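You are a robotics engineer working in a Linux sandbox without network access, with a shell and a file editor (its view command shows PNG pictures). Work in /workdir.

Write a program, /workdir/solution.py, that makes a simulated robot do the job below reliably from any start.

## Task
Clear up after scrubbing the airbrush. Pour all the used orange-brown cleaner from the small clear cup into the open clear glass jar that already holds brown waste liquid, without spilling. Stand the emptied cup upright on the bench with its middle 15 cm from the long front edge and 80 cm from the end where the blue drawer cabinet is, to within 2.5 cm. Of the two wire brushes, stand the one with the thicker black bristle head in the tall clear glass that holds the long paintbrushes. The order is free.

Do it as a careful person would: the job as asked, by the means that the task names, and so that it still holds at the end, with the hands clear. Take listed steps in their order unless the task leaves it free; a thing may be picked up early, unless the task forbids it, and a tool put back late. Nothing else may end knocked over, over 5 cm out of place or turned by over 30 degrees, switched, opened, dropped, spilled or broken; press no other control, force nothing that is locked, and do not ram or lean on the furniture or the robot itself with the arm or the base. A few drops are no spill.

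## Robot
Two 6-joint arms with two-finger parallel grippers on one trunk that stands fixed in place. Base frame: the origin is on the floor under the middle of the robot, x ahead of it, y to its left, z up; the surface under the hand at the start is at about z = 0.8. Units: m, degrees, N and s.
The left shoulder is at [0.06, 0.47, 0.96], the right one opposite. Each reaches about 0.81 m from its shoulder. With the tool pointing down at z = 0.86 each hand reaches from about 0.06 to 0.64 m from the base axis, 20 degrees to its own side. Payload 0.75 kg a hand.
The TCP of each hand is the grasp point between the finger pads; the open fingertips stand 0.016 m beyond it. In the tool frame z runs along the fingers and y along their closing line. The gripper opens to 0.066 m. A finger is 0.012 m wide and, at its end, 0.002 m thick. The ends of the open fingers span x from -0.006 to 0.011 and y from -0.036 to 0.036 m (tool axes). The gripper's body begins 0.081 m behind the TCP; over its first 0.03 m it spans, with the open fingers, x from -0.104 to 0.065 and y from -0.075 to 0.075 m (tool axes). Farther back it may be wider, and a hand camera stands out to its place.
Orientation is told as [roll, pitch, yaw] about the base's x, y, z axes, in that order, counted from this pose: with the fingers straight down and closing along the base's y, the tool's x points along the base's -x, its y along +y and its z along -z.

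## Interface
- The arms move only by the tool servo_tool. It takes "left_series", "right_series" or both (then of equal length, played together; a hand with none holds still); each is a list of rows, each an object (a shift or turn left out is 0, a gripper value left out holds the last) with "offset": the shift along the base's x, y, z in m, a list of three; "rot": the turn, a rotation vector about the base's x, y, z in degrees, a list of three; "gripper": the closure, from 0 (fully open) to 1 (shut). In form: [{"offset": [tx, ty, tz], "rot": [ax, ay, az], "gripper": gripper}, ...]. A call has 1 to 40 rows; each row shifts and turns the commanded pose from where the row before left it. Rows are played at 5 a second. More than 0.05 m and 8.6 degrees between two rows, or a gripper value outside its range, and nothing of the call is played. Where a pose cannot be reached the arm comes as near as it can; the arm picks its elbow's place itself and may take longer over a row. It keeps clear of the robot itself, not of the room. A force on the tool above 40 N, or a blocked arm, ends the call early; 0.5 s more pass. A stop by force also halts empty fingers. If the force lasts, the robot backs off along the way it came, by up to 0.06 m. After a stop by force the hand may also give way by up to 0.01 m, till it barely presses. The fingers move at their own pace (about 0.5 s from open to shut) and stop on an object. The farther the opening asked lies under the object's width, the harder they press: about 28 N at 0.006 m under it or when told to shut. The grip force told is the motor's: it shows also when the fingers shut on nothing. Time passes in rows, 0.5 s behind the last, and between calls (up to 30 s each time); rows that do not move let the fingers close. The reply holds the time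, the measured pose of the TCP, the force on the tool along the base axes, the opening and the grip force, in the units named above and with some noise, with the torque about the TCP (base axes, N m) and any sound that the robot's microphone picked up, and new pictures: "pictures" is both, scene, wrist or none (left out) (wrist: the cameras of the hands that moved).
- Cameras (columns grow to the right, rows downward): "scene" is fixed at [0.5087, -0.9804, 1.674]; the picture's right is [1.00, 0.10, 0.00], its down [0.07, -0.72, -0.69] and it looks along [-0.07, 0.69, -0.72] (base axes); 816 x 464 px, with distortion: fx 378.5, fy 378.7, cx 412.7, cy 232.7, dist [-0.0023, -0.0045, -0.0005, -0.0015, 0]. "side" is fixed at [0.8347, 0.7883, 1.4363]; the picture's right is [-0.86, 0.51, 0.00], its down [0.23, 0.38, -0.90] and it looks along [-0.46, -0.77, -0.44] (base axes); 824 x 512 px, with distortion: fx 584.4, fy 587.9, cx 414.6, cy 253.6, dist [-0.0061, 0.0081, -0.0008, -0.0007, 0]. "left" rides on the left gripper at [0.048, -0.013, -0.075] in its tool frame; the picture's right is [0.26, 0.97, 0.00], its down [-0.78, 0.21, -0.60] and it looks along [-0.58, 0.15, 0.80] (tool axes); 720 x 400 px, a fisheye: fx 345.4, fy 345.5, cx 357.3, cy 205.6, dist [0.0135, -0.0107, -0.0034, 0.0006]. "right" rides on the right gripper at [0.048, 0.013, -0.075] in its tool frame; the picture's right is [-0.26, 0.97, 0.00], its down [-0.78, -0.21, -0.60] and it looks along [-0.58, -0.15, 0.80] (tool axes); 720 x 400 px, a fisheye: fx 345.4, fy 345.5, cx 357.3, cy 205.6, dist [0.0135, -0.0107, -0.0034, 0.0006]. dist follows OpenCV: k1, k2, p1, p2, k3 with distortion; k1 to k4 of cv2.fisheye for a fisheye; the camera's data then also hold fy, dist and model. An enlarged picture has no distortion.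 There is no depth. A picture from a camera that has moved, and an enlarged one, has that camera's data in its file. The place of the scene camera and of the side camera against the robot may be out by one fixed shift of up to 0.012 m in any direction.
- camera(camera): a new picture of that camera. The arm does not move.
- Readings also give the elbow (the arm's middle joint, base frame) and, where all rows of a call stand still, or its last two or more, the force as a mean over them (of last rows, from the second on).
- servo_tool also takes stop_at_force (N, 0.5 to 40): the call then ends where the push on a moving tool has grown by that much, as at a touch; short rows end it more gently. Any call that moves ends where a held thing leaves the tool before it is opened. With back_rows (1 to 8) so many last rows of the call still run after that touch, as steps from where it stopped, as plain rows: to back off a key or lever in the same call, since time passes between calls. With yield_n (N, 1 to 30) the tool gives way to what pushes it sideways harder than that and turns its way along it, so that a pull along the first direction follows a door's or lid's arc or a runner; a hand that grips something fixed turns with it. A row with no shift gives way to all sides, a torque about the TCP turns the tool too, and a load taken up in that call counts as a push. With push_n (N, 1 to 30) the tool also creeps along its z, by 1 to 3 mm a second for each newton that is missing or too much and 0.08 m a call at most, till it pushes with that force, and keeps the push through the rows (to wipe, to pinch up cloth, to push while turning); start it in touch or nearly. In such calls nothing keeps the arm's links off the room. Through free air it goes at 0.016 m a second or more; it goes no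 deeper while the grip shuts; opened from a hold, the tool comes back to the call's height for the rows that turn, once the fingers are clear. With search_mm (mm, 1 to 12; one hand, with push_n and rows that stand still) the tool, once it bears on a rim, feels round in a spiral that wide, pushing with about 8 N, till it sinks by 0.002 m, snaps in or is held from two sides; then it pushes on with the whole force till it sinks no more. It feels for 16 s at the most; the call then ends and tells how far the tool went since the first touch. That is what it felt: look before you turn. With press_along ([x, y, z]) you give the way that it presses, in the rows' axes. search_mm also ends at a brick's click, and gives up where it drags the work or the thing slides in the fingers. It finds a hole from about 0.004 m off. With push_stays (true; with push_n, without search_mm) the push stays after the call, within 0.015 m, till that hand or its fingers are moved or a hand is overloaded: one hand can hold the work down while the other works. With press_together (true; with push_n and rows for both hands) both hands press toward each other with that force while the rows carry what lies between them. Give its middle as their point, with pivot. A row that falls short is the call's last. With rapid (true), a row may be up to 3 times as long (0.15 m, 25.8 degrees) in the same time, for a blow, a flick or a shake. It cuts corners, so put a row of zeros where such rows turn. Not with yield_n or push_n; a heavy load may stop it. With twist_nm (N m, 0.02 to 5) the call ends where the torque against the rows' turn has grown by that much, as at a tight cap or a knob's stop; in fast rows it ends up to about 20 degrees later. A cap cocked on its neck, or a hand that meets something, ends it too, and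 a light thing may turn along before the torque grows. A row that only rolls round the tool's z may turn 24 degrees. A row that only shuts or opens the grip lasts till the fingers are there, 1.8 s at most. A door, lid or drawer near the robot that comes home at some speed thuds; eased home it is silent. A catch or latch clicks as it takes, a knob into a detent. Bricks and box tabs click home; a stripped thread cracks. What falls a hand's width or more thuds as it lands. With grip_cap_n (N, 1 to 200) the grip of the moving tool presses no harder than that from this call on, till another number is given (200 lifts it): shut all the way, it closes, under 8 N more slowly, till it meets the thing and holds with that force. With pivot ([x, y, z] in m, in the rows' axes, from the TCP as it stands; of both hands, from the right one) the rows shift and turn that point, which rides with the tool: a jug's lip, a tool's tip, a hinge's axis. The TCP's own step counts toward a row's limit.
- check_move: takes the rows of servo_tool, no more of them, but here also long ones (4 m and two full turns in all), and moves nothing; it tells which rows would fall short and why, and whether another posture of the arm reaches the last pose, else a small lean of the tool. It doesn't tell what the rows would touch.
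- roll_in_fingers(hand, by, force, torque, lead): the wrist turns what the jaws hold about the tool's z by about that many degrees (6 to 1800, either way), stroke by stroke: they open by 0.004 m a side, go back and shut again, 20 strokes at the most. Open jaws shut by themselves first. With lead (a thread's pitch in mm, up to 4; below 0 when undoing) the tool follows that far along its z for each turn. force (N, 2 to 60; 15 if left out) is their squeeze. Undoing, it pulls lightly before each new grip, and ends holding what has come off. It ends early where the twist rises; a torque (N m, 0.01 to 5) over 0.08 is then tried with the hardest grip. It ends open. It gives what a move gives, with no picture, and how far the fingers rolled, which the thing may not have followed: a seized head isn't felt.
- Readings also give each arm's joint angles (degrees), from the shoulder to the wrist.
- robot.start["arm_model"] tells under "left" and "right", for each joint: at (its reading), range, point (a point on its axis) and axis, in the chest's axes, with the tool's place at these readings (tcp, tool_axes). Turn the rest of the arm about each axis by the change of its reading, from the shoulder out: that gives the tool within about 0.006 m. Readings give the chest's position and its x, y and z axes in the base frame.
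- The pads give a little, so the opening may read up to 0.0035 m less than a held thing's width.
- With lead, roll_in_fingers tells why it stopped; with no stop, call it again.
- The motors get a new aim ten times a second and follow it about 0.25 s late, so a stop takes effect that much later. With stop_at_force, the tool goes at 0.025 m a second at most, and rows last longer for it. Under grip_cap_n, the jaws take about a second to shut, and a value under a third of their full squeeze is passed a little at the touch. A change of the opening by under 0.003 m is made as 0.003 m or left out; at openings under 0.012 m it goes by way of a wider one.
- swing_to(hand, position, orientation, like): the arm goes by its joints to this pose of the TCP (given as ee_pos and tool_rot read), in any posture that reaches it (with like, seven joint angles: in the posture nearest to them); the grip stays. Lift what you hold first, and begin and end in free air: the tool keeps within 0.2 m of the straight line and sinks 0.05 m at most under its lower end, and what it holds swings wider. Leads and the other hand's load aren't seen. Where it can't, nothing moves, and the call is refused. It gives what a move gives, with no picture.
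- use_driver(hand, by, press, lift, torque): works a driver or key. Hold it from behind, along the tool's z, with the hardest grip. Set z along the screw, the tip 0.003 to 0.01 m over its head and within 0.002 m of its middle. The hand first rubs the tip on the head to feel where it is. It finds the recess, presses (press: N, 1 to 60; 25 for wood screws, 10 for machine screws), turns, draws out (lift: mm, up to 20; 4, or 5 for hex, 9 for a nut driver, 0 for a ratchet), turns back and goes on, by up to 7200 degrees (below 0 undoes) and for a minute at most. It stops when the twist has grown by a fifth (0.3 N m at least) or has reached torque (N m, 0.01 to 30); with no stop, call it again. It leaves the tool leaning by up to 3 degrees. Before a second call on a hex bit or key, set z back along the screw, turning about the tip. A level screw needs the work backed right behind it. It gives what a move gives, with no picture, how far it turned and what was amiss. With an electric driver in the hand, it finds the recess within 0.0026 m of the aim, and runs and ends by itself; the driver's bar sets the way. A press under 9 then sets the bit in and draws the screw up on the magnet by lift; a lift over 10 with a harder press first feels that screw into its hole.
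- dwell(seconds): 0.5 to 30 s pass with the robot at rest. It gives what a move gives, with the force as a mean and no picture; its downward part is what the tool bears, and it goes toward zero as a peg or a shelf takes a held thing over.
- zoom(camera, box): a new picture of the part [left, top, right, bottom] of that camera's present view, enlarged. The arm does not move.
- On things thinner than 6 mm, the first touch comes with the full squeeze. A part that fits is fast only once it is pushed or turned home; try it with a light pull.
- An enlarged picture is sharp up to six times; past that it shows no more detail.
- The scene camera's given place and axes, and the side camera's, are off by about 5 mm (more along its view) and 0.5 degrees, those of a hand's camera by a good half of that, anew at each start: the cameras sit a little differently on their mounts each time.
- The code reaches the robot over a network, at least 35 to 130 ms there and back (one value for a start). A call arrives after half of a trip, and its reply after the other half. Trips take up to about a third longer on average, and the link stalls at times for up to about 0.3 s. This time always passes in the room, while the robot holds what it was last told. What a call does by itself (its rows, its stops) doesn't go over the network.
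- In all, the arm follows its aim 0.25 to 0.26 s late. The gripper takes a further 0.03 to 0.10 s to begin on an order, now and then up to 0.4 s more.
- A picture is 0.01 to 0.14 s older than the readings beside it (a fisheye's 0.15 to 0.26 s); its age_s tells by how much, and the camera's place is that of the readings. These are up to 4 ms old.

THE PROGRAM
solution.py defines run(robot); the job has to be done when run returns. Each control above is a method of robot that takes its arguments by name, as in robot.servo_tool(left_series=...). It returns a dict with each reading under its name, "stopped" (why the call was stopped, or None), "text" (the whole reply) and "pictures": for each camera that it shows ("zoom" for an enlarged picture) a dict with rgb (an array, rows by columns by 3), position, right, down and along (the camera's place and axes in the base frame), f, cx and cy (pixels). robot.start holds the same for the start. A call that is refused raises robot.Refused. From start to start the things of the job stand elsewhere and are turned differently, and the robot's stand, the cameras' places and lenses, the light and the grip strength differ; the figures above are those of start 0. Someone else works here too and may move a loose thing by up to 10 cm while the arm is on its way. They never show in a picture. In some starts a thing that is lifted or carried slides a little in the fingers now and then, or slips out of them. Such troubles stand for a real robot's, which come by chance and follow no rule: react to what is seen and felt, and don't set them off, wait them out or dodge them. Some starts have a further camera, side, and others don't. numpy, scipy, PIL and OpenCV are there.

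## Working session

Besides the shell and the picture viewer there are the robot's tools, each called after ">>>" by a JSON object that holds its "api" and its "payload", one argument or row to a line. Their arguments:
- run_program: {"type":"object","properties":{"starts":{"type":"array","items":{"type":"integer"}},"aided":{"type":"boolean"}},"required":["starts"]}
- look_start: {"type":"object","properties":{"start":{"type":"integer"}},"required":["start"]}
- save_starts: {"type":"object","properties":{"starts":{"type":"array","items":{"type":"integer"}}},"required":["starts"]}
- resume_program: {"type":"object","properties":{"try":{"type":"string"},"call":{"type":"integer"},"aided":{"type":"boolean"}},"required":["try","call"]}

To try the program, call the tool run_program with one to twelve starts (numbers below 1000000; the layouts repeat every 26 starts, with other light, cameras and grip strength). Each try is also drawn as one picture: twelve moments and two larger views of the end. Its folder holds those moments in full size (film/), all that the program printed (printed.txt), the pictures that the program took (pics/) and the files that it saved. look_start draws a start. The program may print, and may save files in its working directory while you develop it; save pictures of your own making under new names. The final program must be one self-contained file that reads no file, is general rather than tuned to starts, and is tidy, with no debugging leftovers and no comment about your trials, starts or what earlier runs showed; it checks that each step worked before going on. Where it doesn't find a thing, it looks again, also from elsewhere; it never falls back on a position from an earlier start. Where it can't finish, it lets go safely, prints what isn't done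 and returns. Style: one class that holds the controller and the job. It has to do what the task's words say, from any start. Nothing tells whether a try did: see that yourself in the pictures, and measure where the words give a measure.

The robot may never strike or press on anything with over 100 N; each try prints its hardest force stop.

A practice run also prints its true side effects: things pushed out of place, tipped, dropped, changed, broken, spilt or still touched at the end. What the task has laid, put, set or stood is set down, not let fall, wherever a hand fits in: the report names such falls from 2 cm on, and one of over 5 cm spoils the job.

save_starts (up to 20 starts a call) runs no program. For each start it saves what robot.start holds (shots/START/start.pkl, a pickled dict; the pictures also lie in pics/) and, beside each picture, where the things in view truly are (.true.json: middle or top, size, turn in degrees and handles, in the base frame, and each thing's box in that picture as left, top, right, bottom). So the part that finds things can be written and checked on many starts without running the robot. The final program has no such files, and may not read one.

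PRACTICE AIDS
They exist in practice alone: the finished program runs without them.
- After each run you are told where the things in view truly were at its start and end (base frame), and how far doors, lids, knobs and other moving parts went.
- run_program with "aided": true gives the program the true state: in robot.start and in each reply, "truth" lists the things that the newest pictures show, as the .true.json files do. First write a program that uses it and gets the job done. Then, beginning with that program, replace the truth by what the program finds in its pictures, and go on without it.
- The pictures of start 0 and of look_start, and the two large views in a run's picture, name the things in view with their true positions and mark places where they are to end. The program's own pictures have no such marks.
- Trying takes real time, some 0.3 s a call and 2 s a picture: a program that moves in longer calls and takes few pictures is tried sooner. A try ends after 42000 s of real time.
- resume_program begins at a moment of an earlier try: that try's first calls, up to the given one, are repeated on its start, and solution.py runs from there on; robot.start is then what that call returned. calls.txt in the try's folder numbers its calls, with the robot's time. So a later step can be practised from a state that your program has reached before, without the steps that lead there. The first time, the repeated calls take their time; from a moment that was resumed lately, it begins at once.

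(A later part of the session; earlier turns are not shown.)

>>> {"api": "run_program", "payload": {
  "starts": [45,47,38,40,41,44,46,50]
}}

```text
start 45: the program ran to its end; ended at 363 s after 218 calls; force stops 0; side effects: none; picture: runs/015_start45/film.png
truly, at the start (base frame, m): small plastic cup middle [0.617, -0.152, 0.816], turned -90.0 degrees; waste jar middle [0.389, -0.233, 0.847], turned 179.0 degrees; front bench strip top [0.33, -0.15, 0.8], turned -90.0 degrees; big cleaning brush middle [0.362, -0.05, 0.804], turned -90.0 degrees; tall glass middle [0.404, 0.032, 0.875], turned -20.0 degrees; art brush middle [0.425, 0.031, 0.926], turned -2.0 degrees; spray trigger middle [0.625, 0.45, 0.897], slid to -0.0 (shut 0.0, open 0.003); art brush middle [0.396, 0.05, 0.924], turned 74.0 degrees; art brush middle [0.423, 0.043, 0.926], turned 30.0 degrees; art brush middle [0.409, 0.054, 0.926], turned 78.0 degrees; whole airbrush middle [0.614, 0.45, 0.877], turned -90.0 degrees; air hose middle [0.595, 0.448, 0.813]; airbrush stand middle [0.625, 0.46, 0.846], turned -90.0 degrees; regulator knob middle [0.791, 0.4, 0.984], turned to 0.0 degrees (shut 0.0, open 280.0); compressor power key middle [0.786, 0.531, 0.965], slid to -0.0 (shut 0.0, open 0.002); airbrush handle middle [0.557, -0.076, 0.806], turned -6.0 degrees
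truly, at the end (base frame, m): small plastic cup middle [0.341, -0.149, 0.816], turned -149.0 degrees; waste jar middle [0.389, -0.233, 0.847], turned 179.0 degrees; front bench strip top [0.33, -0.15, 0.8], turned -90.0 degrees; big cleaning brush middle [0.362, -0.05, 0.804], turned -90.0 degrees; tall glass middle [0.404, 0.032, 0.875], turned -20.0 degrees; waste jar cap middle [0.53, -0.49, 0.806], turned -90.0 degrees; spray trigger middle [0.625, 0.45, 0.897], slid to -0.0 (shut 0.0, open 0.003); whole airbrush middle [0.614, 0.45, 0.877], turned -90.0 degrees; air hose middle [0.595, 0.448, 0.813]
truly, parts that move: spray trigger slides from 0 (shut) to 3 (open) mm: -0 at the start, -0 to -0 on the way, -0 at the end; regulator knob turns from 0 (shut) to 280 (open) degrees: 0 at the start, 0 to 0 on the way, 0 at the end; compressor power key slides from 0 (shut) to 2 (open) mm: -0 at the start, -0 to -0 on the way, -0 at the end; pliers handle turns from 0 (shut) to 28 (open) degrees: -0 at the start, -0 to -0 on the way, -0 at the end; turntable plate turns from 0 (shut) to 360 (open) degrees: 0 at the start, 0 to 0 on the way, 0 at the end; drain lever turns from 0 (shut) to 90 (open) degrees: -0 at the start, -0 to -0 on the way, -0 at the end; soft side of the wash bottle slides from 0 (shut) to 5 (open) mm: -0 at the start, -0 to -0 on the way, -0 at the end
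Trouble: the brush is no longer where it was.
Trouble: the brush lies where no hand gets at it.
Trouble: the brush lies where no hand gets at it.
Trouble: the brush lies where no hand gets at it.
Trouble: the brush lies where no hand gets at it.
Trouble: the brush lies where no hand gets at it.
Not done: standing the brush in the glass.

start 47: the program ran to its end; ended at 711 s after 451 calls; force stops 0; side effects: none; picture: runs/015_start47/film.png
truly, at the start (base frame, m): small plastic cup middle [0.667, -0.102, 0.816], turned -90.0 degrees; waste jar middle [0.441, -0.333, 0.847], turned 163.0 degrees; front bench strip top [0.38, -0.1, 0.8], turned -90.0 degrees; big cleaning brush middle [0.412, 0.0, 0.804], turned -90.0 degrees; tall glass middle [0.369, 0.073, 0.875], turned -81.0 degrees; art brush middle [0.378, 0.054, 0.926], turned -63.0 degrees; art brush middle [0.381, 0.089, 0.924], turned 13.0 degrees; art brush middle [0.388, 0.062, 0.926], turned -31.0 degrees; art brush middle [0.39, 0.079, 0.926], turned 17.0 degrees
truly, at the end (base frame, m): small plastic cup middle [0.389, -0.096, 0.816], turned -105.0 degrees; waste jar middle [0.441, -0.333, 0.847], turned 163.0 degrees; front bench strip top [0.38, -0.1, 0.8], turned -90.0 degrees; big cleaning brush middle [0.457, 0.28, 0.805], turned -81.0 degrees; tall glass middle [0.369, 0.073, 0.875], turned -81.0 degrees; waste jar cap middle [0.58, -0.44, 0.806], turned -90.0 degrees; art brush middle [0.381, 0.089, 0.924], turned 13.0 degrees; spray trigger middle [0.675, 0.5, 0.897], slid to -0.0 (shut 0.0, open 0.003); art brush middle [0.39, 0.079, 0.926], turned 17.0 degrees
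truly, parts that move: pliers handle turns from 0 (shut) to 28 (open) degrees: -0 at the start, -0 to -0 on the way, -0 at the end; turntable plate turns from 0 (shut) to 360 (open) degrees: 0 at the start, 0 to 0 on the way, 0 at the end; regulator knob turns from 0 (shut) to 280 (open) degrees: 0 at the start, 0 to 0 on the way, 0 at the end; compressor power key slides from 0 (shut) to 2 (open) mm: -0 at the start, -0 to -0 on the way, -0 at the end; spray trigger slides from 0 (shut) to 3 (open) mm: -0 at the start, -0 to -0 on the way, -0 at the end; soft side of the wash bottle slides from 0 (shut) to 5 (open) mm: -0 at the start, -0 to -0 on the way, -0 at the end
Trouble: the brush has slid in the fingers.
Trouble: the left arm stopped in row 10 (left hand): the held thing left the tool; the commanded pose is now the measured one.
Trouble: the brush has slid in the fingers.
Trouble: the left arm stopped in row 10 (left hand): the held thing left the tool; the commanded pose is now the measured one.
Trouble: the brush has slid in the fingers.
Trouble: the left arm stopped in row 11 (left hand): the held thing left the tool; the commanded pose is now the measured one.
Not done: standing the brush in the glass.

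start 38: the program ran to its end; ended at 345 s after 177 calls; force stops 0; side effects: big brush is still touched; picture: runs/015_start38/film.png
truly, at the start (base frame, m): small plastic cup middle [0.667, -0.102, 0.816], turned -90.0 degrees; waste jar middle [0.474, -0.289, 0.847], turned -16.0 degrees; front bench strip top [0.38, -0.1, 0.8], turned -90.0 degrees; big cleaning brush middle [0.412, 0.0, 0.804], turned -90.0 degrees; tall glass middle [0.383, 0.182, 0.875], turned -106.0 degrees; art brush middle [0.384, 0.161, 0.926], turned -87.0 degrees; art brush middle [0.395, 0.164, 0.926], turned -56.0 degrees; art brush middle [0.405, 0.179, 0.926], turned -8.0 degrees; art brush middle [0.401, 0.191, 0.924], turned -11.0 degrees
truly, at the end (base frame, m): small plastic cup middle [0.667, -0.102, 0.816], turned -90.0 degrees; waste jar middle [0.474, -0.289, 0.847], turned -16.0 degrees; front bench strip top [0.38, -0.1, 0.8], turned -90.0 degrees; big cleaning brush middle [0.322, 0.204, 1.027], turned 173.0 degrees; tall glass middle [0.383, 0.182, 0.875], turned -106.0 degrees; art brush middle [0.384, 0.161, 0.926], turned -87.0 degrees; art brush middle [0.401, 0.191, 0.924], turned -11.0 degrees; art brush middle [0.395, 0.164, 0.926], turned -56.0 degrees; art brush middle [0.405, 0.179, 0.926], turned -8.0 degrees; waste jar cap middle [0.58, -0.44, 0.806], turned -90.0 degrees
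truly, parts that move: pliers handle turns from 0 (shut) to 28 (open) degrees: -0 at the start, -0 to -0 on the way, -0 at the end; turntable plate turns from 0 (shut) to 360 (open) degrees: 0 at the start, 0 to 0 on the way, 0 at the end; regulator knob turns from 0 (shut) to 280 (open) degrees: 0 at the start, 0 to 0 on the way, 0 at the end; spray trigger slides from 0 (shut) to 3 (open) mm: -0 at the start, -0 to -0 on the way, -0 at the end
Trouble: the brush has slid in the fingers.
Trouble: there is no room to lay the brush down.
Trouble: there is no room to lay the brush down.
Trouble: there is no room to lay the brush down.
Trouble: there is no room to lay the brush down.
Trouble: there is no room to lay the brush down.
Trouble: there is no room to lay the brush down.
Trouble: there is no room to lay the brush down.
Trouble: there is no room to lay the brush down.
Trouble: there is no room to lay the brush down.
Trouble: there is no room to lay the brush down.
Trouble: there is no room to lay the brush down.
Trouble: there is no room to lay the brush down.
Trouble: there is no room to lay the brush down.
Trouble: there is no room to lay the brush down.
Trouble: there is no room to lay the brush down.
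Trouble: there is no room to lay the brush down.
Trouble: there is no room to lay the brush down.
Not done: standing the brush in the glass; emptying the cup; standing the cup at its place; clearing the hands.

start 40: the program ran to its end; ended at 348 s after 178 calls; force stops 0; side effects: big brush is still touched; picture: runs/015_start40/film.png
truly, at the start (base frame, m): small plastic cup middle [0.667, -0.102, 0.816], turned -90.0 degrees; waste jar middle [0.494, -0.324, 0.847], turned 10.0 degrees; front bench strip top [0.38, -0.1, 0.8], turned -90.0 degrees; big cleaning brush middle [0.412, 0.0, 0.804], turned -90.0 degrees; tall glass middle [0.374, 0.178, 0.875], turned -123.0 degrees; art brush middle [0.368, 0.158, 0.926], turned -105.0 degrees; art brush middle [0.38, 0.157, 0.926], turned -74.0 degrees; art brush middle [0.394, 0.168, 0.926], turned -26.0 degrees; art brush middle [0.394, 0.181, 0.924], turned -29.0 degrees
truly, at the end (base frame, m): small plastic cup middle [0.667, -0.102, 0.816], turned -90.0 degrees; waste jar middle [0.494, -0.324, 0.847], turned 10.0 degrees; front bench strip top [0.38, -0.1, 0.8], turned -90.0 degrees; big cleaning brush middle [0.322, 0.216, 1.029], turned -146.0 degrees; tall glass middle [0.374, 0.178, 0.875], turned -123.0 degrees; art brush middle [0.368, 0.158, 0.926], turned -105.0 degrees; art brush middle [0.394, 0.181, 0.924], turned -29.0 degrees; art brush middle [0.38, 0.157, 0.926], turned -74.0 degrees; art brush middle [0.394, 0.168, 0.926], turned -26.0 degrees; waste jar cap middle [0.58, -0.44, 0.806], turned -90.0 degrees
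truly, parts that move: pliers handle turns from 0 (shut) to 28 (open) degrees: -0 at the start, -0 to -0 on the way, -0 at the end; turntable plate turns from 0 (shut) to 360 (open) degrees: 0 at the start, 0 to 0 on the way, 0 at the end; regulator knob turns from 0 (shut) to 280 (open) degrees: 0 at the start, 0 to 0 on the way, 0 at the end; spray trigger slides from 0 (shut) to 3 (open) mm: -0 at the start, -0 to -0 on the way, -0 at the end
Trouble: the brush has slid in the fingers.
Trouble: there is no room to lay the brush down.
Trouble: there is no room to lay the brush down.
Trouble: there is no room to lay the brush down.
Trouble: there is no room to lay the brush down.
Trouble: there is no room to lay the brush down.
Trouble: there is no room to lay the brush down.
Trouble: there is no room to lay the brush down.
Trouble: there is no room to lay the brush down.
Trouble: there is no room to lay the brush down.
Trouble: there is no room to lay the brush down.
Trouble: there is no room to lay the brush down.
Trouble: there is no room to lay the brush down.
Trouble: there is no room to lay the brush down.
Trouble: there is no room to lay the brush down.
Trouble: there is no room to lay the brush down.
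Trouble: there is no room to lay the brush down.
Trouble: there is no room to lay the brush down.
Not done: standing the brush in the glass; emptying the cup; standing the cup at its place; clearing the hands.

start 41: the program ran to its end; ended at 316 s after 172 calls; force stops 0; side effects: big brush is still touched; picture: runs/015_start41/film.png
truly, at the start (base frame, m): small plastic cup middle [0.617, -0.102, 0.816], turned -90.0 degrees; waste jar middle [0.302, -0.218, 0.847], turned 157.0 degrees; front bench strip top [0.33, -0.1, 0.8], turned -90.0 degrees; big cleaning brush middle [0.362, 0.0, 0.804], turned -90.0 degrees; tall glass middle [0.428, 0.171, 0.875], turned -82.0 degrees; art brush middle [0.437, 0.152, 0.926], turned -64.0 degrees; art brush middle [0.446, 0.159, 0.926], turned -33.0 degrees; art brush middle [0.449, 0.177, 0.926], turned 15.0 degrees; art brush middle [0.441, 0.186, 0.924], turned 12.0 degrees; airbrush handle middle [0.557, -0.026, 0.806], turned -6.0 degrees
truly, at the end (base frame, m): small plastic cup middle [0.617, -0.102, 0.816], turned -90.0 degrees; waste jar middle [0.302, -0.218, 0.847], turned 157.0 degrees; front bench strip top [0.33, -0.1, 0.8], turned -90.0 degrees; big cleaning brush middle [0.354, 0.175, 1.024], turned -88.0 degrees; tall glass middle [0.428, 0.171, 0.875], turned -82.0 degrees; art brush middle [0.437, 0.152, 0.926], turned -64.0 degrees; art brush middle [0.441, 0.186, 0.924], turned 12.0 degrees; art brush middle [0.446, 0.159, 0.926], turned -33.0 degrees; art brush middle [0.449, 0.177, 0.926], turned 15.0 degrees; airbrush handle middle [0.557, -0.026, 0.806], turned -6.0 degrees; air valve middle [0.586, 0.019, 0.806], turned 51.0 degrees; waste jar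 cap middle [0.53, -0.44, 0.806], turned -90.0 degrees; needle case middle [0.634, 0.094, 0.808], turned 69.0 degrees; spring guide middle [0.606, 0.002, 0.805], turned 9.0 degrees; needle guide middle [0.629, 0.011, 0.803], turned -174.0 degrees; airbrush body middle [0.606, -0.047, 0.808], turned 101.0 degrees
truly, parts that move: pliers handle turns from 0 (shut) to 28 (open) degrees: -0 at the start, -0 to -0 on the way, -0 at the end; soft side of the wash bottle slides from 0 (shut) to 5 (open) mm: -0 at the start, -0 to -0 on the way, -0 at the end; turntable plate turns from 0 (shut) to 360 (open) degrees: 0 at the start, 0 to 0 on the way, 0 at the end; spray trigger slides from 0 (shut) to 3 (open) mm: -0 at the start, -0 to -0 on the way, -0 at the end; regulator knob turns from 0 (shut) to 280 (open) degrees: 0 at the start, 0 to 0 on the way, 0 at the end; drain lever turns from 0 (shut) to 90 (open) degrees: -0 at the start, -0 to -0 on the way, -0 at the end
Trouble: the brush has slid in the fingers.
Trouble: there is no room to lay the brush down.
Trouble: there is no room to lay the brush down.
Trouble: there is no room to lay the brush down.
Trouble: there is no room to lay the brush down.
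Trouble: there is no room to lay the brush down.
Trouble: there is no room to lay the brush down.
Trouble: there is no room to lay the brush down.
Trouble: there is no room to lay the brush down.
Trouble: there is no room to lay the brush down.
Trouble: there is no room to lay the brush down.
Trouble: there is no room to lay the brush down.
Trouble: there is no room to lay the brush down.
Trouble: there is no room to lay the brush down.
Trouble: there is no room to lay the brush down.
Trouble: there is no room to lay the brush down.
Trouble: there is no room to lay the brush down.
Trouble: there is no room to lay the brush down.
Not done: standing the brush in the glass; emptying the cup; standing the cup at its place; clearing the hands.

start 44: the program ran to its end; ended at 327 s after 177 calls; force stops 0; side effects: big brush is still touched; picture: runs/015_start44/film.png
truly, at the start (base frame, m): small plastic cup middle [0.667, -0.102, 0.816], turned -90.0 degrees; waste jar middle [0.513, -0.326, 0.847], turned -142.0 degrees; front bench strip top [0.38, -0.1, 0.8], turned -90.0 degrees; big cleaning brush middle [0.412, 0.0, 0.804], turned -90.0 degrees; tall glass middle [0.507, 0.148, 0.875], turned 133.0 degrees; art brush middle [0.489, 0.158, 0.926], turned 151.0 degrees; whole airbrush middle [0.664, 0.5, 0.877], turned -90.0 degrees; art brush middle [0.485, 0.147, 0.926], turned -177.0 degrees; art brush middle [0.493, 0.131, 0.926], turned -129.0 degrees; air hose middle [0.645, 0.498, 0.813]; art brush middle [0.506, 0.128, 0.924], turned -132.0 degrees; airbrush stand middle [0.675, 0.51, 0.846], turned -90.0 degrees
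truly, at the end (base frame, m): small plastic cup middle [0.667, -0.102, 0.816], turned -90.0 degrees; waste jar middle [0.513, -0.326, 0.847], turned -142.0 degrees; front bench strip top [0.38, -0.1, 0.8], turned -90.0 degrees; big cleaning brush middle [0.506, 0.207, 1.008], turned 167.0 degrees; tall glass middle [0.507, 0.148, 0.875], turned 133.0 degrees; art brush middle [0.489, 0.158, 0.926], turned 151.0 degrees; art brush middle [0.485, 0.147, 0.926], turned -177.0 degrees; art brush middle [0.493, 0.131, 0.926], turned -129.0 degrees; art brush middle [0.506, 0.128, 0.924], turned -132.0 degrees; needle case middle [0.684, 0.095, 0.808], turned 69.0 degrees; air valve middle [0.636, 0.019, 0.806], turned 51.0 degrees; green paint jar cap middle [0.797, 0.136, 0.872], turned -15.0 degrees; chuck nut middle [0.664, 0.025, 0.804], turned 179.0 degrees; blue paint bottle cap middle [0.815, 0.245, 0.865], turned -90.0 degrees; airbrush handle middle [0.607, -0.026, 0.806], turned -6.0 degrees; spring guide middle [0.656, 0.003, 0.805], turned 9.0 degrees
truly, parts that move: pliers handle turns from 0 (shut) to 28 (open) degrees: -0 at the start, -0 to -0 on the way, -0 at the end; spray trigger slides from 0 (shut) to 3 (open) mm: -0 at the start, -0 to -0 on the way, -0 at the end; turntable plate turns from 0 (shut) to 360 (open) degrees: 0 at the start, 0 to 0 on the way, 0 at the end; regulator knob turns from 0 (shut) to 280 (open) degrees: 0 at the start, 0 to 0 on the way, 0 at the end
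Trouble: the brush has slid in the fingers.
Trouble: there is no room to lay the brush down.
Trouble: there is no room to lay the brush down.
Trouble: there is no room to lay the brush down.
Trouble: there is no room to lay the brush down.
Trouble: there is no room to lay the brush down.
Trouble: there is no room to lay the brush down.
Trouble: there is no room to lay the brush down.
Trouble: there is no room to lay the brush down.
Trouble: there is no room to lay the brush down.
Trouble: there is no room to lay the brush down.
Trouble: there is no room to lay the brush down.
Trouble: there is no room to lay the brush down.
Trouble: there is no room to lay the brush down.
Trouble: there is no room to lay the brush down.
Trouble: there is no room to lay the brush down.
Trouble: there is no room to lay the brush down.
Trouble: there is no room to lay the brush down.
Not done: standing the brush in the glass; emptying the cup; standing the cup at its place; clearing the hands.

start 46: the program ran to its end; ended at 329 s after 174 calls; force stops 0; side effects: big brush is still touched; picture: runs/015_start46/film.png
truly, at the start (base frame, m): small plastic cup middle [0.617, -0.152, 0.816], turned -90.0 degrees; waste jar middle [0.437, -0.155, 0.847], turned -57.0 degrees; front bench strip top [0.33, -0.15, 0.8], turned -90.0 degrees; big cleaning brush middle [0.362, -0.05, 0.804], turned -90.0 degrees; tall glass middle [0.386, 0.043, 0.875], turned 145.0 degrees; art brush middle [0.376, 0.023, 0.926], turned -118.0 degrees; art brush middle [0.389, 0.023, 0.924], turned -121.0 degrees; art brush middle [0.365, 0.037, 0.926], turned -166.0 degrees; spray trigger middle [0.625, 0.45, 0.897], slid to -0.0 (shut 0.0, open 0.003); art brush middle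 [0.366, 0.049, 0.926], turned 163.0 degrees; whole airbrush middle [0.615, 0.45, 0.877], turned -90.0 degrees; air hose middle [0.595, 0.447, 0.813]; airbrush stand middle [0.625, 0.46, 0.846], turned -90.0 degrees; regulator knob middle [0.791, 0.4, 0.984], turned to 0.0 degrees (shut 0.0, open 280.0); compressor power key middle [0.786, 0.531, 0.965], slid to -0.0 (shut 0.0, open 0.002); airbrush handle middle [0.557, -0.076, 0.806], turned -6.0 degrees
truly, at the end (base frame, m): small plastic cup middle [0.617, -0.152, 0.816], turned -90.0 degrees; waste jar middle [0.437, -0.155, 0.847], turned -57.0 degrees; front bench strip top [0.33, -0.15, 0.8], turned -90.0 degrees; big cleaning brush middle [0.451, 0.081, 1.009], turned 156.0 degrees; tall glass middle [0.386, 0.043, 0.875], turned 145.0 degrees; art brush middle [0.366, 0.049, 0.926], turned 163.0 degrees; art brush middle [0.389, 0.023, 0.924], turned -121.0 degrees; art brush middle [0.376, 0.023, 0.926], turned -118.0 degrees; art brush middle [0.365, 0.037, 0.926], turned -166.0 degrees; needle case middle [0.634, 0.044, 0.808], turned 69.0 degrees; air valve middle [0.586, -0.031, 0.806], turned 51.0 degrees; airbrush handle middle [0.557, -0.076, 0.806], turned -6.0 degrees; chuck nut middle [0.614, -0.025, 0.804], turned 179.0 degrees; spring guide middle [0.606, -0.048, 0.805], turned 9.0 degrees; needle guide middle [0.629, -0.039, 0.803], turned -174.0 degrees; green paint jar cap middle [0.747, 0.086, 0.872], turned -15.0 degrees
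truly, parts that move: spray trigger slides from 0 (shut) to 3 (open) mm: -0 at the start, -0 to -0 on the way, -0 at the end; regulator knob turns from 0 (shut) to 280 (open) degrees: 0 at the start, 0 to 0 on the way, 0 at the end; compressor power key slides from 0 (shut) to 2 (open) mm: -0 at the start, -0 to -0 on the way, -0 at the end; pliers handle turns from 0 (shut) to 28 (open) degrees: -0 at the start, -0 to -0 on the way, -0 at the end; turntable plate turns from 0 (shut) to 360 (open) degrees: 0 at the start, 0 to 0 on the way, 0 at the end; drain lever turns from 0 (shut) to 90 (open) degrees: -0 at the start, -0 to -0 on the way, -0 at the end
Trouble: the brush has slid in the fingers.
Trouble: there is no room to lay the brush down.
Trouble: there is no room to lay the brush down.
Trouble: there is no room to lay the brush down.
Trouble: there is no room to lay the brush down.
Trouble: there is no room to lay the brush down.
Trouble: there is no room to lay the brush down.
Trouble: there is no room to lay the brush down.
Trouble: there is no room to lay the brush down.
Trouble: there is no room to lay the brush down.
Trouble: there is no room to lay the brush down.
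Trouble: there is no room to lay the brush down.
Trouble: there is no room to lay the brush down.
Trouble: there is no room to lay the brush down.
Trouble: there is no room to lay the brush down.
Trouble: there is no room to lay the brush down.
Trouble: there is no room to lay the brush down.
Trouble: there is no room to lay the brush down.
Not done: standing the brush in the glass; emptying the cup; standing the cup at its place; clearing the hands.

start 50: the program ran to its end; ended at 318 s after 174 calls; force stops 0; side effects: big brush is still touched; picture: runs/015_start50/film.png
truly, at the start (base frame, m): small plastic cup middle [0.667, -0.102, 0.816], turned -90.0 degrees; waste jar middle [0.394, -0.239, 0.847], turned -20.0 degrees; front bench strip top [0.38, -0.1, 0.8], turned -90.0 degrees; big cleaning brush middle [0.412, 0.0, 0.804], turned -90.0 degrees; tall glass middle [0.428, 0.139, 0.875], turned 22.0 degrees; art brush middle [0.41, 0.147, 0.924], turned 116.0 degrees; art brush middle [0.417, 0.158, 0.926], turned 120.0 degrees; art brush middle [0.435, 0.16, 0.926], turned 72.0 degrees; art brush middle [0.444, 0.152, 0.926], turned 40.0 degrees
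truly, at the end (base frame, m): small plastic cup middle [0.667, -0.102, 0.816], turned -90.0 degrees; waste jar middle [0.394, -0.239, 0.847], turned -20.0 degrees; front bench strip top [0.38, -0.1, 0.8], turned -90.0 degrees; big cleaning brush middle [0.437, 0.068, 1.033], turned -20.0 degrees; tall glass middle [0.428, 0.139, 0.875], turned 22.0 degrees; art brush middle [0.41, 0.147, 0.924], turned 116.0 degrees; art brush middle [0.444, 0.152, 0.926], turned 40.0 degrees; art brush middle [0.417, 0.158, 0.926], turned 120.0 degrees; art brush middle [0.435, 0.16, 0.926], turned 72.0 degrees; airbrush handle middle [0.607, -0.026, 0.806], turned -6.0 degrees; air valve middle [0.636, 0.019, 0.806], turned 51.0 degrees; spring guide middle [0.656, 0.003, 0.805], turned 9.0 degrees; chuck nut middle [0.664, 0.025, 0.804], turned 179.0 degrees; airbrush body middle [0.656, -0.047, 0.808], turned 101.0 degrees; needle guide middle [0.679, 0.011, 0.803], turned -174.0 degrees; needle case middle [0.684, 0.095, 0.808], turned 69.0 degrees
truly, parts that move: pliers handle turns from 0 (shut) to 28 (open) degrees: -0 at the start, -0 to -0 on the way, -0 at the end; turntable plate turns from 0 (shut) to 360 (open) degrees: 0 at the start, 0 to 0 on the way, 0 at the end; spray trigger slides from 0 (shut) to 3 (open) mm: -0 at the start, -0 to -0 on the way, -0 at the end; regulator knob turns from 0 (shut) to 280 (open) degrees: 0 at the start, 0 to 0 on the way, 0 at the end; compressor power key slides from 0 (shut) to 2 (open) mm: -0 at the start, -0 to -0 on the way, -0 at the end
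Trouble: the brush has slid in the fingers.
Trouble: there is no room to lay the brush down.
Trouble: there is no room to lay the brush down.
Trouble: there is no room to lay the brush down.
Trouble: there is no room to lay the brush down.
Trouble: there is no room to lay the brush down.
Trouble: there is no room to lay the brush down.
Trouble: there is no room to lay the brush down.
Trouble: there is no room to lay the brush down.
Trouble: there is no room to lay the brush down.
Trouble: there is no room to lay the brush down.
Trouble: there is no room to lay the brush down.
Trouble: there is no room to lay the brush down.
Trouble: there is no room to lay the brush down.
Trouble: there is no room to lay the brush down.
Trouble: there is no room to lay the brush down.
Trouble: there is no room to lay the brush down.
Trouble: there is no room to lay the brush down.
Not done: standing the brush in the glass; emptying the cup; standing the cup at its place; clearing the hands.
```

```bash
cd /workdir && wc -l src/* && cat src/f_job.py
```

```text
   31 src/a_head.py
   40 src/a_things.py
  273 src/b_geometry.py
  203 src/c_shapes.py
  423 src/d_control.py
  145 src/e_find.py
  386 src/f_job.py
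 1501 total

    # ------------------------------------------------------------ taking and leaving

    def holder(self, name):
        """The hand that still holds a thing, going by its opening, or None."""
        for hand, arm in self.arms.items():
            if arm.held == name:
                if GRIPS[name].least < self.opening(hand) < GRIPS[name].most:
                    return hand
                arm.held, arm.load = None, np.zeros((0, 3))
                self.places[name] = np.r_[self.pose(hand)[0][:2], BENCH]
                self.lose(name)
        return None

    def insist(self, name):
        if not self.holder(name):
            raise RuntimeError(f"the {name} is not in the hand")

    def seize(self, hand, name, shape):
        """Shut the fingers on a thing, given as points in the room, and lift it a little."""
        arm = self.arms[hand]
        self.grip(hand, 0, GRIPS[name].force)
        place, rot = self.pose(hand)
        arm.held, arm.load = name, (shape - place) @ rot
        self.insist(name)
        del self.places[name]
        if name == "brush":
            self.bristles = self.see_fingertips(hand) < 0.25
        self.rise(hand, 0.045, 0.008)
        self.insist(name)

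    def release(self, hand, spot):
        arm = self.arms[hand]
        self.insist(arm.held)
        self.grip(hand, GRIPS[arm.held].ready, GRIPS[arm.held].force)
        self.places[arm.held] = spot
        arm.held, arm.load = None, np.zeros((0, 3))

    def free_spots(self, near):
        """Spots of bare wood with room around them, the nearest first."""
        spots = grid(*WORKSPACE, 0.03).reshape(-1, 3)
        spots = spots[self.elbow_room(spots) > 0.04]
        return spots[np.argsort(norm(spots - near))[:160]]

    # ------------------------------------------------------------ the brush

    def brush_grip(self, head, rot, final):
        """The TCP's place with the fingertips on the bench beside the head; beside its tip for the final grip."""
        tips = apply(rot[..., None, :, :], FINGERTIP + box((-0.006, 0.006), (-0.005, 0.005), (0, 0), 1))
        pinch = rot @ (FINGERTIP - HEAD_RADIUS * Z - 0.008 * final * X)
        return head - pinch * [1, 1, 0] - tips[..., 2:].min(-2) * Z

    def brush_postures(self, hand, head, rot, final, margin=0.0):
        """Joint angles for these grips on a lying brush, and their clearance; none where out of reach."""
        place = self.brush_grip(head, rot, final)
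        q = np.stack([self.solve(hand, stop, rot) for stop in (place + 0.045 * Z, place, stand_off(place, rot, 0.01),
                                                               stand_off(place, rot, 0.06))], 1)
        fits = passable(self.arms[hand], q, margin)
        gap = np.full(len(q), -1.0)
        for part in np.array_split(np.flatnonzero(fits), fits.sum() // 200 + 1):
            gap[part] = self.clearance(hand, q[part], ["bench", "brush"], 0.04, np.zeros((0, 3))).min(-1)
        return q[:, 1], gap

    def glass_gap(self, points):
        """How far points are from the glass's wall and from the paintbrushes in it."""
        local = points - self.places["glass"]
        wall = np.hypot(norm(local[..., :2]) - GLASS_RADIUS, np.maximum(local[..., 2] - GLASS_HEIGHT, 0)) - 0.0015
        return np.minimum(wall, paintbrush_gap(local, self.paintbrushes))

    def way_in(self, hand, head):
        """The path that lowers a brush, held at a slant with its head here, deepest into the glass, and its cost; or None."""
        arm, mouth = self.arms[hand], self.places["glass"] + GLASS_HEIGHT * Z
        free = -unit(self.paintbrushes.mean(0))
        brush = brush_shape(head, X @ aim(0.0, BRUSH_SLANT))
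        shape = np.vstack([hand_shape(GRIPS["brush"].ready), brush])
        heading, slope, lean = combinations(angle_about(Z, X, free) + np.arange(-70, 71, 10) * DEG,
                                            np.array([-22, -11, 0, 8, 14, 20, 25]) * DEG, np.array([-12, 0, 12]) * DEG)
        rots = aim(heading, BRUSH_SLANT - np.pi / 2 + slope, lean)
        spots = around(mouth, 0.012, 0.004)

        def options(anchor, heights):
            k, spot, height = combinations(range(len(rots)), range(len(spots)), heights)
            place = spots[spot] + height[:, None] * Z - rots[k] @ anchor
            q = self.solve(hand, place, rots[k])
            keep = slack(arm, q) > 0
            gap = np.ones(len(q))
            for part in np.array_split(shape[np.argsort(-shape[:, 2])], 36):
                k, place, q = k[keep], place[keep], q[keep]
                gap = np.minimum(gap[keep], self.glass_gap(place[:, None] + part @ inv(rots[k])).min(-1))
                foot = place + rots[k] @ brush[-1] - mouth
                keep = (gap > 0.004) & (norm(foot[:, :2]) < GLASS_RADIUS - 0.006)
            return place[keep], rots[k[keep]], q[keep], gap[keep], foot[keep]

        above, above_rot, above_q, above_gap, above_foot = options(brush[9], [0.05])
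        outside = self.solve(hand, above + 0.06 * free + 0.005 * Z, above_rot)
        for side in turn(Z, np.radians([70, -70])) @ free:
            outside = np.where(slack(arm, outside)[:, None] > 0, outside, self.solve(hand, above + 0.05 * side, above_rot))
        entry_cost = norm(above_foot[:, :2] - 0.005 * free[:2]) - 2 * np.minimum(above_gap, 0.012)
        entry_cost += np.where(slack(arm, outside) > 0, 0.04 * strain(outside) + 0.04 * strain(above_q), np.inf)
        if not np.isfinite(entry_cost).any():
            return None
        inside, rot, q, gap, foot = options(FINGERTIP, [-0.018, -0.015, -0.012, -0.009, -0.005, 0.002, 0.015])
        cost = foot[:, 2] - 1.5 * np.minimum(gap, 0.006) + 0.03 * strain(q)
        for k in np.argsort(cost)[np.unique((np.linspace(0, 1, 150, endpoint=False) ** 3 * len(cost)).astype(int))[:len(cost)]]:
            j = np.argmin(entry_cost + 0.02 * norm(above_q - q[k]))
            over = np.vstack([outside[j], self.line(hand, above[j], above_rot[j], 0.008, start=outside[j])])
            down = self.line(hand, inside[k], rot[k], 0.005, start=above_q[j])
            path = np.vstack([over, down])
            if (passable(arm, path) and self.clearance(hand, path[::3], ["glass"], load=brush).min() > 0.01
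                    and self.glass_gap(self.body(hand, path, GRIPS["brush"].ready, brush)).min() > 0.0035):
                return Record(cost=cost[k] + 0.2 * entry_cost[j], over=over, down=down)
        return None

    def plan_way_in(self, hand):
        way = self.way_in(hand, self.arms[hand].seat)
        if not way:
            raise RuntimeError("there is no clear way into the glass")
        return way

    def inserter(self):
        """The hand that can lower the brush deeper into the glass; one that holds it ready keeps it if it can."""
        rot = aim(0.0, BRUSH_SLANT)
        head = (HEAD_RADIUS * Z - self.brush_grip(np.zeros(3), rot, True)) @ rot
        ways = {hand: self.way_in(hand, head) for hand in HANDS}
        merit = [0.02 * self.brush_ready(hand) - way.cost if way else 0 for hand, way in ways.items()]
        return HANDS[choose("neither hand can get into the glass", merit, [way is not None for way in ways.values()])]

    def brush_ready(self, hand):
        """Whether a hand holds the brush in the slanted grip that takes it into the glass."""
        return self.holder("brush") == hand and self.arms[hand].seat is not None

    def plan_brush_grip(self, inserter):
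        """The inserting hand's slanted grip if the brush lies right for it, else any hand's grip."""
        head, heading = self.places["brush"], angle_about(Z, X, self.handle)
        rot = aim(np.array([heading]), BRUSH_SLANT)
        if self.brush_postures(inserter, head, rot, True)[1][0] > 0.004:
            return Record(hand=inserter, rot=rot[0], final=True)
        flip, skew, tilt, lean = np.radians(combinations([0, 180], range(-36, 37, 12), range(-36, 46, 9), range(-24, 25, 6)))
        rot = aim(heading + flip + skew, tilt, lean)
        q, gap = map(np.concatenate, zip(*[self.brush_postures(hand, head, rot, False) for hand in HANDS]))
        awkward = np.tile(0.12 * lean ** 2 + 0.03 * skew ** 2 + 0.002 * np.abs(tilt) + 0.0003 * flip, 2) + 0.05 * strain(q)
        hand, k = divmod(choose("the brush lies where no hand gets at it", np.minimum(gap, 0.02) - awkward,
                                gap > 0.004), len(rot))
        return Record(hand=HANDS[hand], rot=rot[k], final=False)

    def take_brush(self, inserter):
        """Pick the lying brush up by its head."""
        grip = self.plan_brush_grip(inserter)
        hand, rot, arm = grip.hand, grip.rot, self.arms[grip.hand]
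        place = self.brush_grip(self.places["brush"], rot, grip.final)
        self.make_way(hand, self.places["brush"])
        self.grip(hand, 0.04)
        self.travel(hand, self.solve(hand, stand_off(place, rot, 0.06), rot))
        self.look(hand)
        for distance in (0.06, 0.01):
            self.move(hand, stand_off(place, rot, distance), rot, 0.008, 0.005)
            handle = self.handle
            self.confirm("brush", hand)
            rot = turn(Z, angle_about(Z, handle, self.handle)) @ rot
            place = self.brush_grip(self.places["brush"], rot, grip.final)
        self.grip(hand, 0.018 + HEAD_LENGTH * abs(self.handle @ rot[:, 1]))
        self.move(hand, stand_off(place, rot, 0), rot, 0.004, 0.002)
        self.settle(hand, place, rot)
        head, handle = self.places["brush"] + HEAD_RADIUS * Z, unit(np.cross(Z, rot[:, 1]))
        arm.seat = (head - place) @ rot if grip.final else None
        self.seize(hand, "brush", brush_shape(head, handle * np.sign(handle @ self.handle)))

    def lay_brush(self, inserter):
        """Lay the held brush on bare wood, turned so that the inserting hand can take it at a slant."""
        hand = self.holder("brush")
        arm, (here, rot) = self.arms[hand], self.pose(hand)
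        spots = self.free_spots(here)
        spot, heading = combinations(np.arange(len(spots)), HEADINGS[::2])
        head, handle = spots[spot], turn(Z, heading) @ X
        rots = turn(Z, heading - angle_about(Z, X, rot @ (arm.load[-1] - arm.load[0]))) @ rot
        q, gap = self.brush_postures(hand, head, rots, False)
        slanted, slanted_gap = self.brush_postures(inserter, head, aim(heading, BRUSH_SLANT), True, 7 * DEG)
        ease = np.clip(np.minimum(slack(arm, q), slack(self.arms[inserter], slanted)), 0, 0.3) - strain(q) - strain(slanted)
        merit = (np.minimum(gap, 0.02) + 2 * np.clip(slanted_gap, -0.02, 0.02) + 0.05 * ease
                 + 0.2 * np.minimum(self.elbow_room(head), 0.07) - 0.02 * norm(head - here) - 0.002 * norm(q - self.joints(hand)))
        k = choose("there is no room to lay the brush down", merit, gap > 0.008,
                   self.elbow_room(head + 0.08 * handle) > 0.02, norm((head - here)[:, :2]) > 0.025)
        place = self.pose(hand, q[k])[0]
        self.travel(hand, self.solve(hand, place + 0.045 * Z, rots[k]))
        self.move(hand, place + 0.012 * Z, rots[k], 0.008, 0.003)
        self.settle(hand, place + 0.002 * Z, rots[k])
        self.release(hand, head[k])
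        self.handle = handle[k]
        self.rise(hand, 0.06)
        self.grip(hand, FULL_OPENING)
        self.confirm("brush", hand)

    def fetch_brush(self):
        """Take the brush, and lay it anew if need be, till the inserting hand holds it ready; return that hand."""
        inserter = self.inserter()
        for _ in range(6):
            if self.brush_ready(inserter):
                return inserter
            if self.holder("brush"):
                self.lay_brush(inserter)
            else:
                self.take_brush(inserter)
        raise RuntimeError("the brush could not be turned for the glass")

    def stand_brush(self):
        hand = self.fetch_brush()
        self.make_way(hand, self.places["glass"] + GLASS_HEIGHT / 2 * Z)
        self.confirm("glass", hand)
        self.travel(hand, self.plan_way_in(hand).over[0])
        self.look(hand)
        self.confirm("glass", hand)
        self.see_brush_in_hand(hand)
        way = self.plan_way_in(hand)
        self.travel(hand, way.over[0])
        self.go(hand, way.over)
        self.confirm("glass", hand)
        self.see_brush_in_hand(hand)
        self.go(hand, way.down[:-4], chunk=7)
        for q in way.down[[-5, -1]]:
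            self.move(hand, *self.pose(hand, q), 0.003, 0.002)
        self.release(hand, self.places["glass"])
        self.go(hand, np.vstack([way.over, way.down])[-2::-1])
        self.grip(hand, FULL_OPENING)
        self.see_brush_in_glass(hand)

    # ------------------------------------------------------------ the cup

    def cup_pose(self, hand, foot, seat):
        """The best pose of the TCP for a cup that stands at foot and has this seat in the fingers."""
        arm, rot = self.arms[hand], aim(HEADINGS, *seat[3:])
        place = foot + CUP_HEIGHT * Z - rot @ seat[:3]
        q = np.stack([self.solve(hand, place + height * Z, rot) for height in (0, 0.03, 0.06)], 1)
        gap = self.clearance(hand, q[:, 0], ["bench", "cup"], GRIPS["cup"].ready)
        k = choose("the hand finds no room at the cup", np.minimum(gap, 0.025) - 0.005 * np.abs(q[:, 0, 5])
                   + 0.05 * np.minimum(slack(arm, q).min(-1), 0.15) - 0.03 * strain(q[:, 0]), passable(arm, q), gap > 0)
        return place[k], rot[k]

    def take_cup(self):
        """Pick the cup up by its rim, unless it is held already; return the hand."""
        if self.holder("cup"):
            return self.holder("cup")
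        self.put_down()
        hand = self.nearer_hands(self.places.get("jar", self.goal))[0]
        self.make_way(hand, self.places["cup"])
        place, rot = self.cup_pose(hand, self.places["cup"], CUP_SEAT)
        self.travel(hand, self.solve(hand, stand_off(place, rot, 0.08), rot))
        self.look(hand)
        self.confirm("cup", hand)
        self.grip(hand, GRIPS["cup"].ready)
        self.move(hand, stand_off(place, rot, 0.02), rot, 0.01, 0.003)
        self.confirm("cup", hand)
        foot = self.places["cup"]
        place = foot + CUP_HEIGHT * Z - rot @ CUP_SEAT[:3]
        self.move(hand, place + 0.018 * Z, rot, 0.006, 0.002)
        self.move(hand, place, rot, 0.004, 0.0015)
        self.arms[hand].seat = CUP_SEAT
        self.seize(hand, "cup", foot + np.vstack([circle(0.014, 0, 8), circle(CUP_RADIUS, CUP_HEIGHT, 8)]))
        self.see_cup_in_hand(hand)
        return hand

    def pouring_path(self, hand):
        """Joint angles that tip the held cup about its lip, which comes down to the jar's mouth."""
        arm = self.arms[hand]
        tip = np.arange(0, 120, 7) * DEG
        ahead = (turn(Z, HEADINGS) @ X)[:, None]
        height = JAR_HEIGHT + np.interp(tip / DEG, [0, 50, 90], [0.04, 0.02, 0.003])
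        lip = self.places["jar"] + height[:, None] * Z + 0.005 * ahead
        rim = lip + CUP_RADIUS * (np.sin(tip)[:, None] * Z - np.cos(tip)[:, None] * ahead)
        rot = turn(Z, HEADINGS[:, None]) @ turn(Y, tip) @ aim(0.0, *arm.seat[3:])
        q = self.solve(hand, rim - rot @ arm.seat[:3], rot)
        gap = self.clearance(hand, q, ["jar", "bench"]).min(-1)
        merit = (np.minimum(gap, 0.03) + 0.1 * np.minimum(slack(arm, q).min(-1), 0.25) - 0.05 * strain(q).max(-1)
                 - 0.004 * norm(q[:, 0] - self.joints(hand)) - 0.05 * np.abs(np.diff(q, axis=1)).max((1, 2)))
        return q[choose("there is no room to pour", merit, passable(arm, q), gap > 0)]

    def empty_cup(self):
        """Pour in one brisk turn, since a dribble scatters drops, and let the cup drain."""
        hand = self.take_cup()
        self.make_way(hand, self.places["jar"])
        self.confirm("jar", hand)
        place, rot = self.pose(hand, self.pouring_path(hand)[0])
        self.carry(hand, (place + 0.015 * Z, rot))
        self.look(hand)
        self.see_cup_in_hand(hand)
        self.confirm("jar", hand)
        self.move(hand, *self.pose(hand, self.pouring_path(hand)[2]), 0.005, 0.003)
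        self.confirm("jar", hand)
        path = self.pouring_path(hand)
        self.move(hand, *self.pose(hand, path[2]), 0.005, 0.002)
        self.go(hand, path[3:], chunk=18)
        self.reading = self.robot.dwell(seconds=3)
        self.go(hand, path[-2::-1], chunk=18)
        self.rise(hand, 0.015)
        if not self.see_cup_in_hand(hand):
            raise RuntimeError("the cup does not look empty")

    def set_cup_down(self, hand, spot):
        arm = self.arms[hand]
        place, rot = self.cup_pose(hand, spot, arm.seat)
        self.carry(hand, (place + 0.045 * Z, rot))
        self.move(hand, place + 0.015 * Z, rot, 0.008, 0.003)
        self.look(hand)
        self.see_cup_in_hand(hand)
        rot = aim(angle_about(Z, Y, rot[:, 1]), *arm.seat[3:])
        place = spot + CUP_HEIGHT * Z - rot @ arm.seat[:3]
        self.move(hand, place + 0.008 * Z, rot, 0.004, 0.002)
        self.settle(hand, place + 0.001 * Z, rot)
        self.release(hand, spot)
        self.rise(hand, 0.06, 0.008)
        self.grip(hand, FULL_OPENING)

    def stand_cup(self):
        hand = self.take_cup()
        spots = around(self.goal, PLACE_TOLERANCE / 2, 0.003)
        self.set_cup_down(hand, spots[np.argmax(np.minimum(self.elbow_room(spots), 0.03) - 0.5 * norm(spots - self.goal))])
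        self.watch(hand, self.goal, self.goal - 0.1 * X)
        self.look(hand)
        self.confirm("cup", hand)
        if norm(self.places["cup"] - self.goal) > PLACE_TOLERANCE:
            raise RuntimeError("the cup stands beside its place")

    # ------------------------------------------------------------ the whole job

    def nearer_hands(self, point):
        return sorted(HANDS, key=lambda hand: norm(self.arms[hand].points[1] - point))

    def make_way(self, hand, target):
        """Park the other hand with its camera on the place where this one is to work."""
        other = HANDS[1 - HANDS.index(hand)]
        self.park(other, target)
        self.look(other)

    def back_off(self):
        """After a trouble: note what has left the hands, and lift empty fingers off the bench."""
        self.reading = self.robot.dwell(seconds=1.5)
        for hand, arm in self.arms.items():
            if arm.held:
                self.holder(arm.held)
            height = self.pose(hand)[0][2] - BENCH
            if not arm.held and height < 0.06:
                self.grip(hand, self.opening(hand) + 0.012)
                self.rise(hand, 0.07 - height)

    def attempt(self, step, tries, needs=()):
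        """Do a step; after a trouble, back off, find what it needs and has gone missing, and try again."""
        for count in range(tries):
            try:
                if count:
                    self.back_off()
                for name in needs:
                    if name in self.missing:
                        self.find(name)
                step()
                return True
            except (RuntimeError, self.robot.Refused) as trouble:
                print(f"Trouble: {trouble}.")
        return False

    def put_down(self):
        """Set down on bare wood whatever an unfinished step has left in a hand."""
        if self.holder("brush"):
            self.lay_brush(self.holder("brush"))
        hand = self.holder("cup")
        if hand:
            spots = self.free_spots(self.arms[hand].points[1] + 0.35 * X)
            self.set_cup_down(hand, spots[choose("there is no room for the cup", 0, self.elbow_room(spots) > 0.07)])

    def clear_hands(self):
        self.put_down()
        for hand in HANDS:
            self.park(hand)
            self.grip(hand, FULL_OPENING)

    def run(self):
        steps = [("standing the brush in the glass", self.stand_brush, 6, ["glass", "brush"]),
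                 ("emptying the cup", self.empty_cup, 5, ["jar", "cup"]),
                 ("standing the cup at its place", self.stand_cup, 4, ["cup"])]
        ready = self.attempt(self.take_stock, 2)
        left = [part for part, *plan in steps if not (ready and self.attempt(*plan))]
        if not self.attempt(self.clear_hands, 3):
            left.append("clearing the hands")
        print("Not done: " + "; ".join(left) + "." if left else "The job is done.")


def run(robot):
    Cleanup(robot).run()
```

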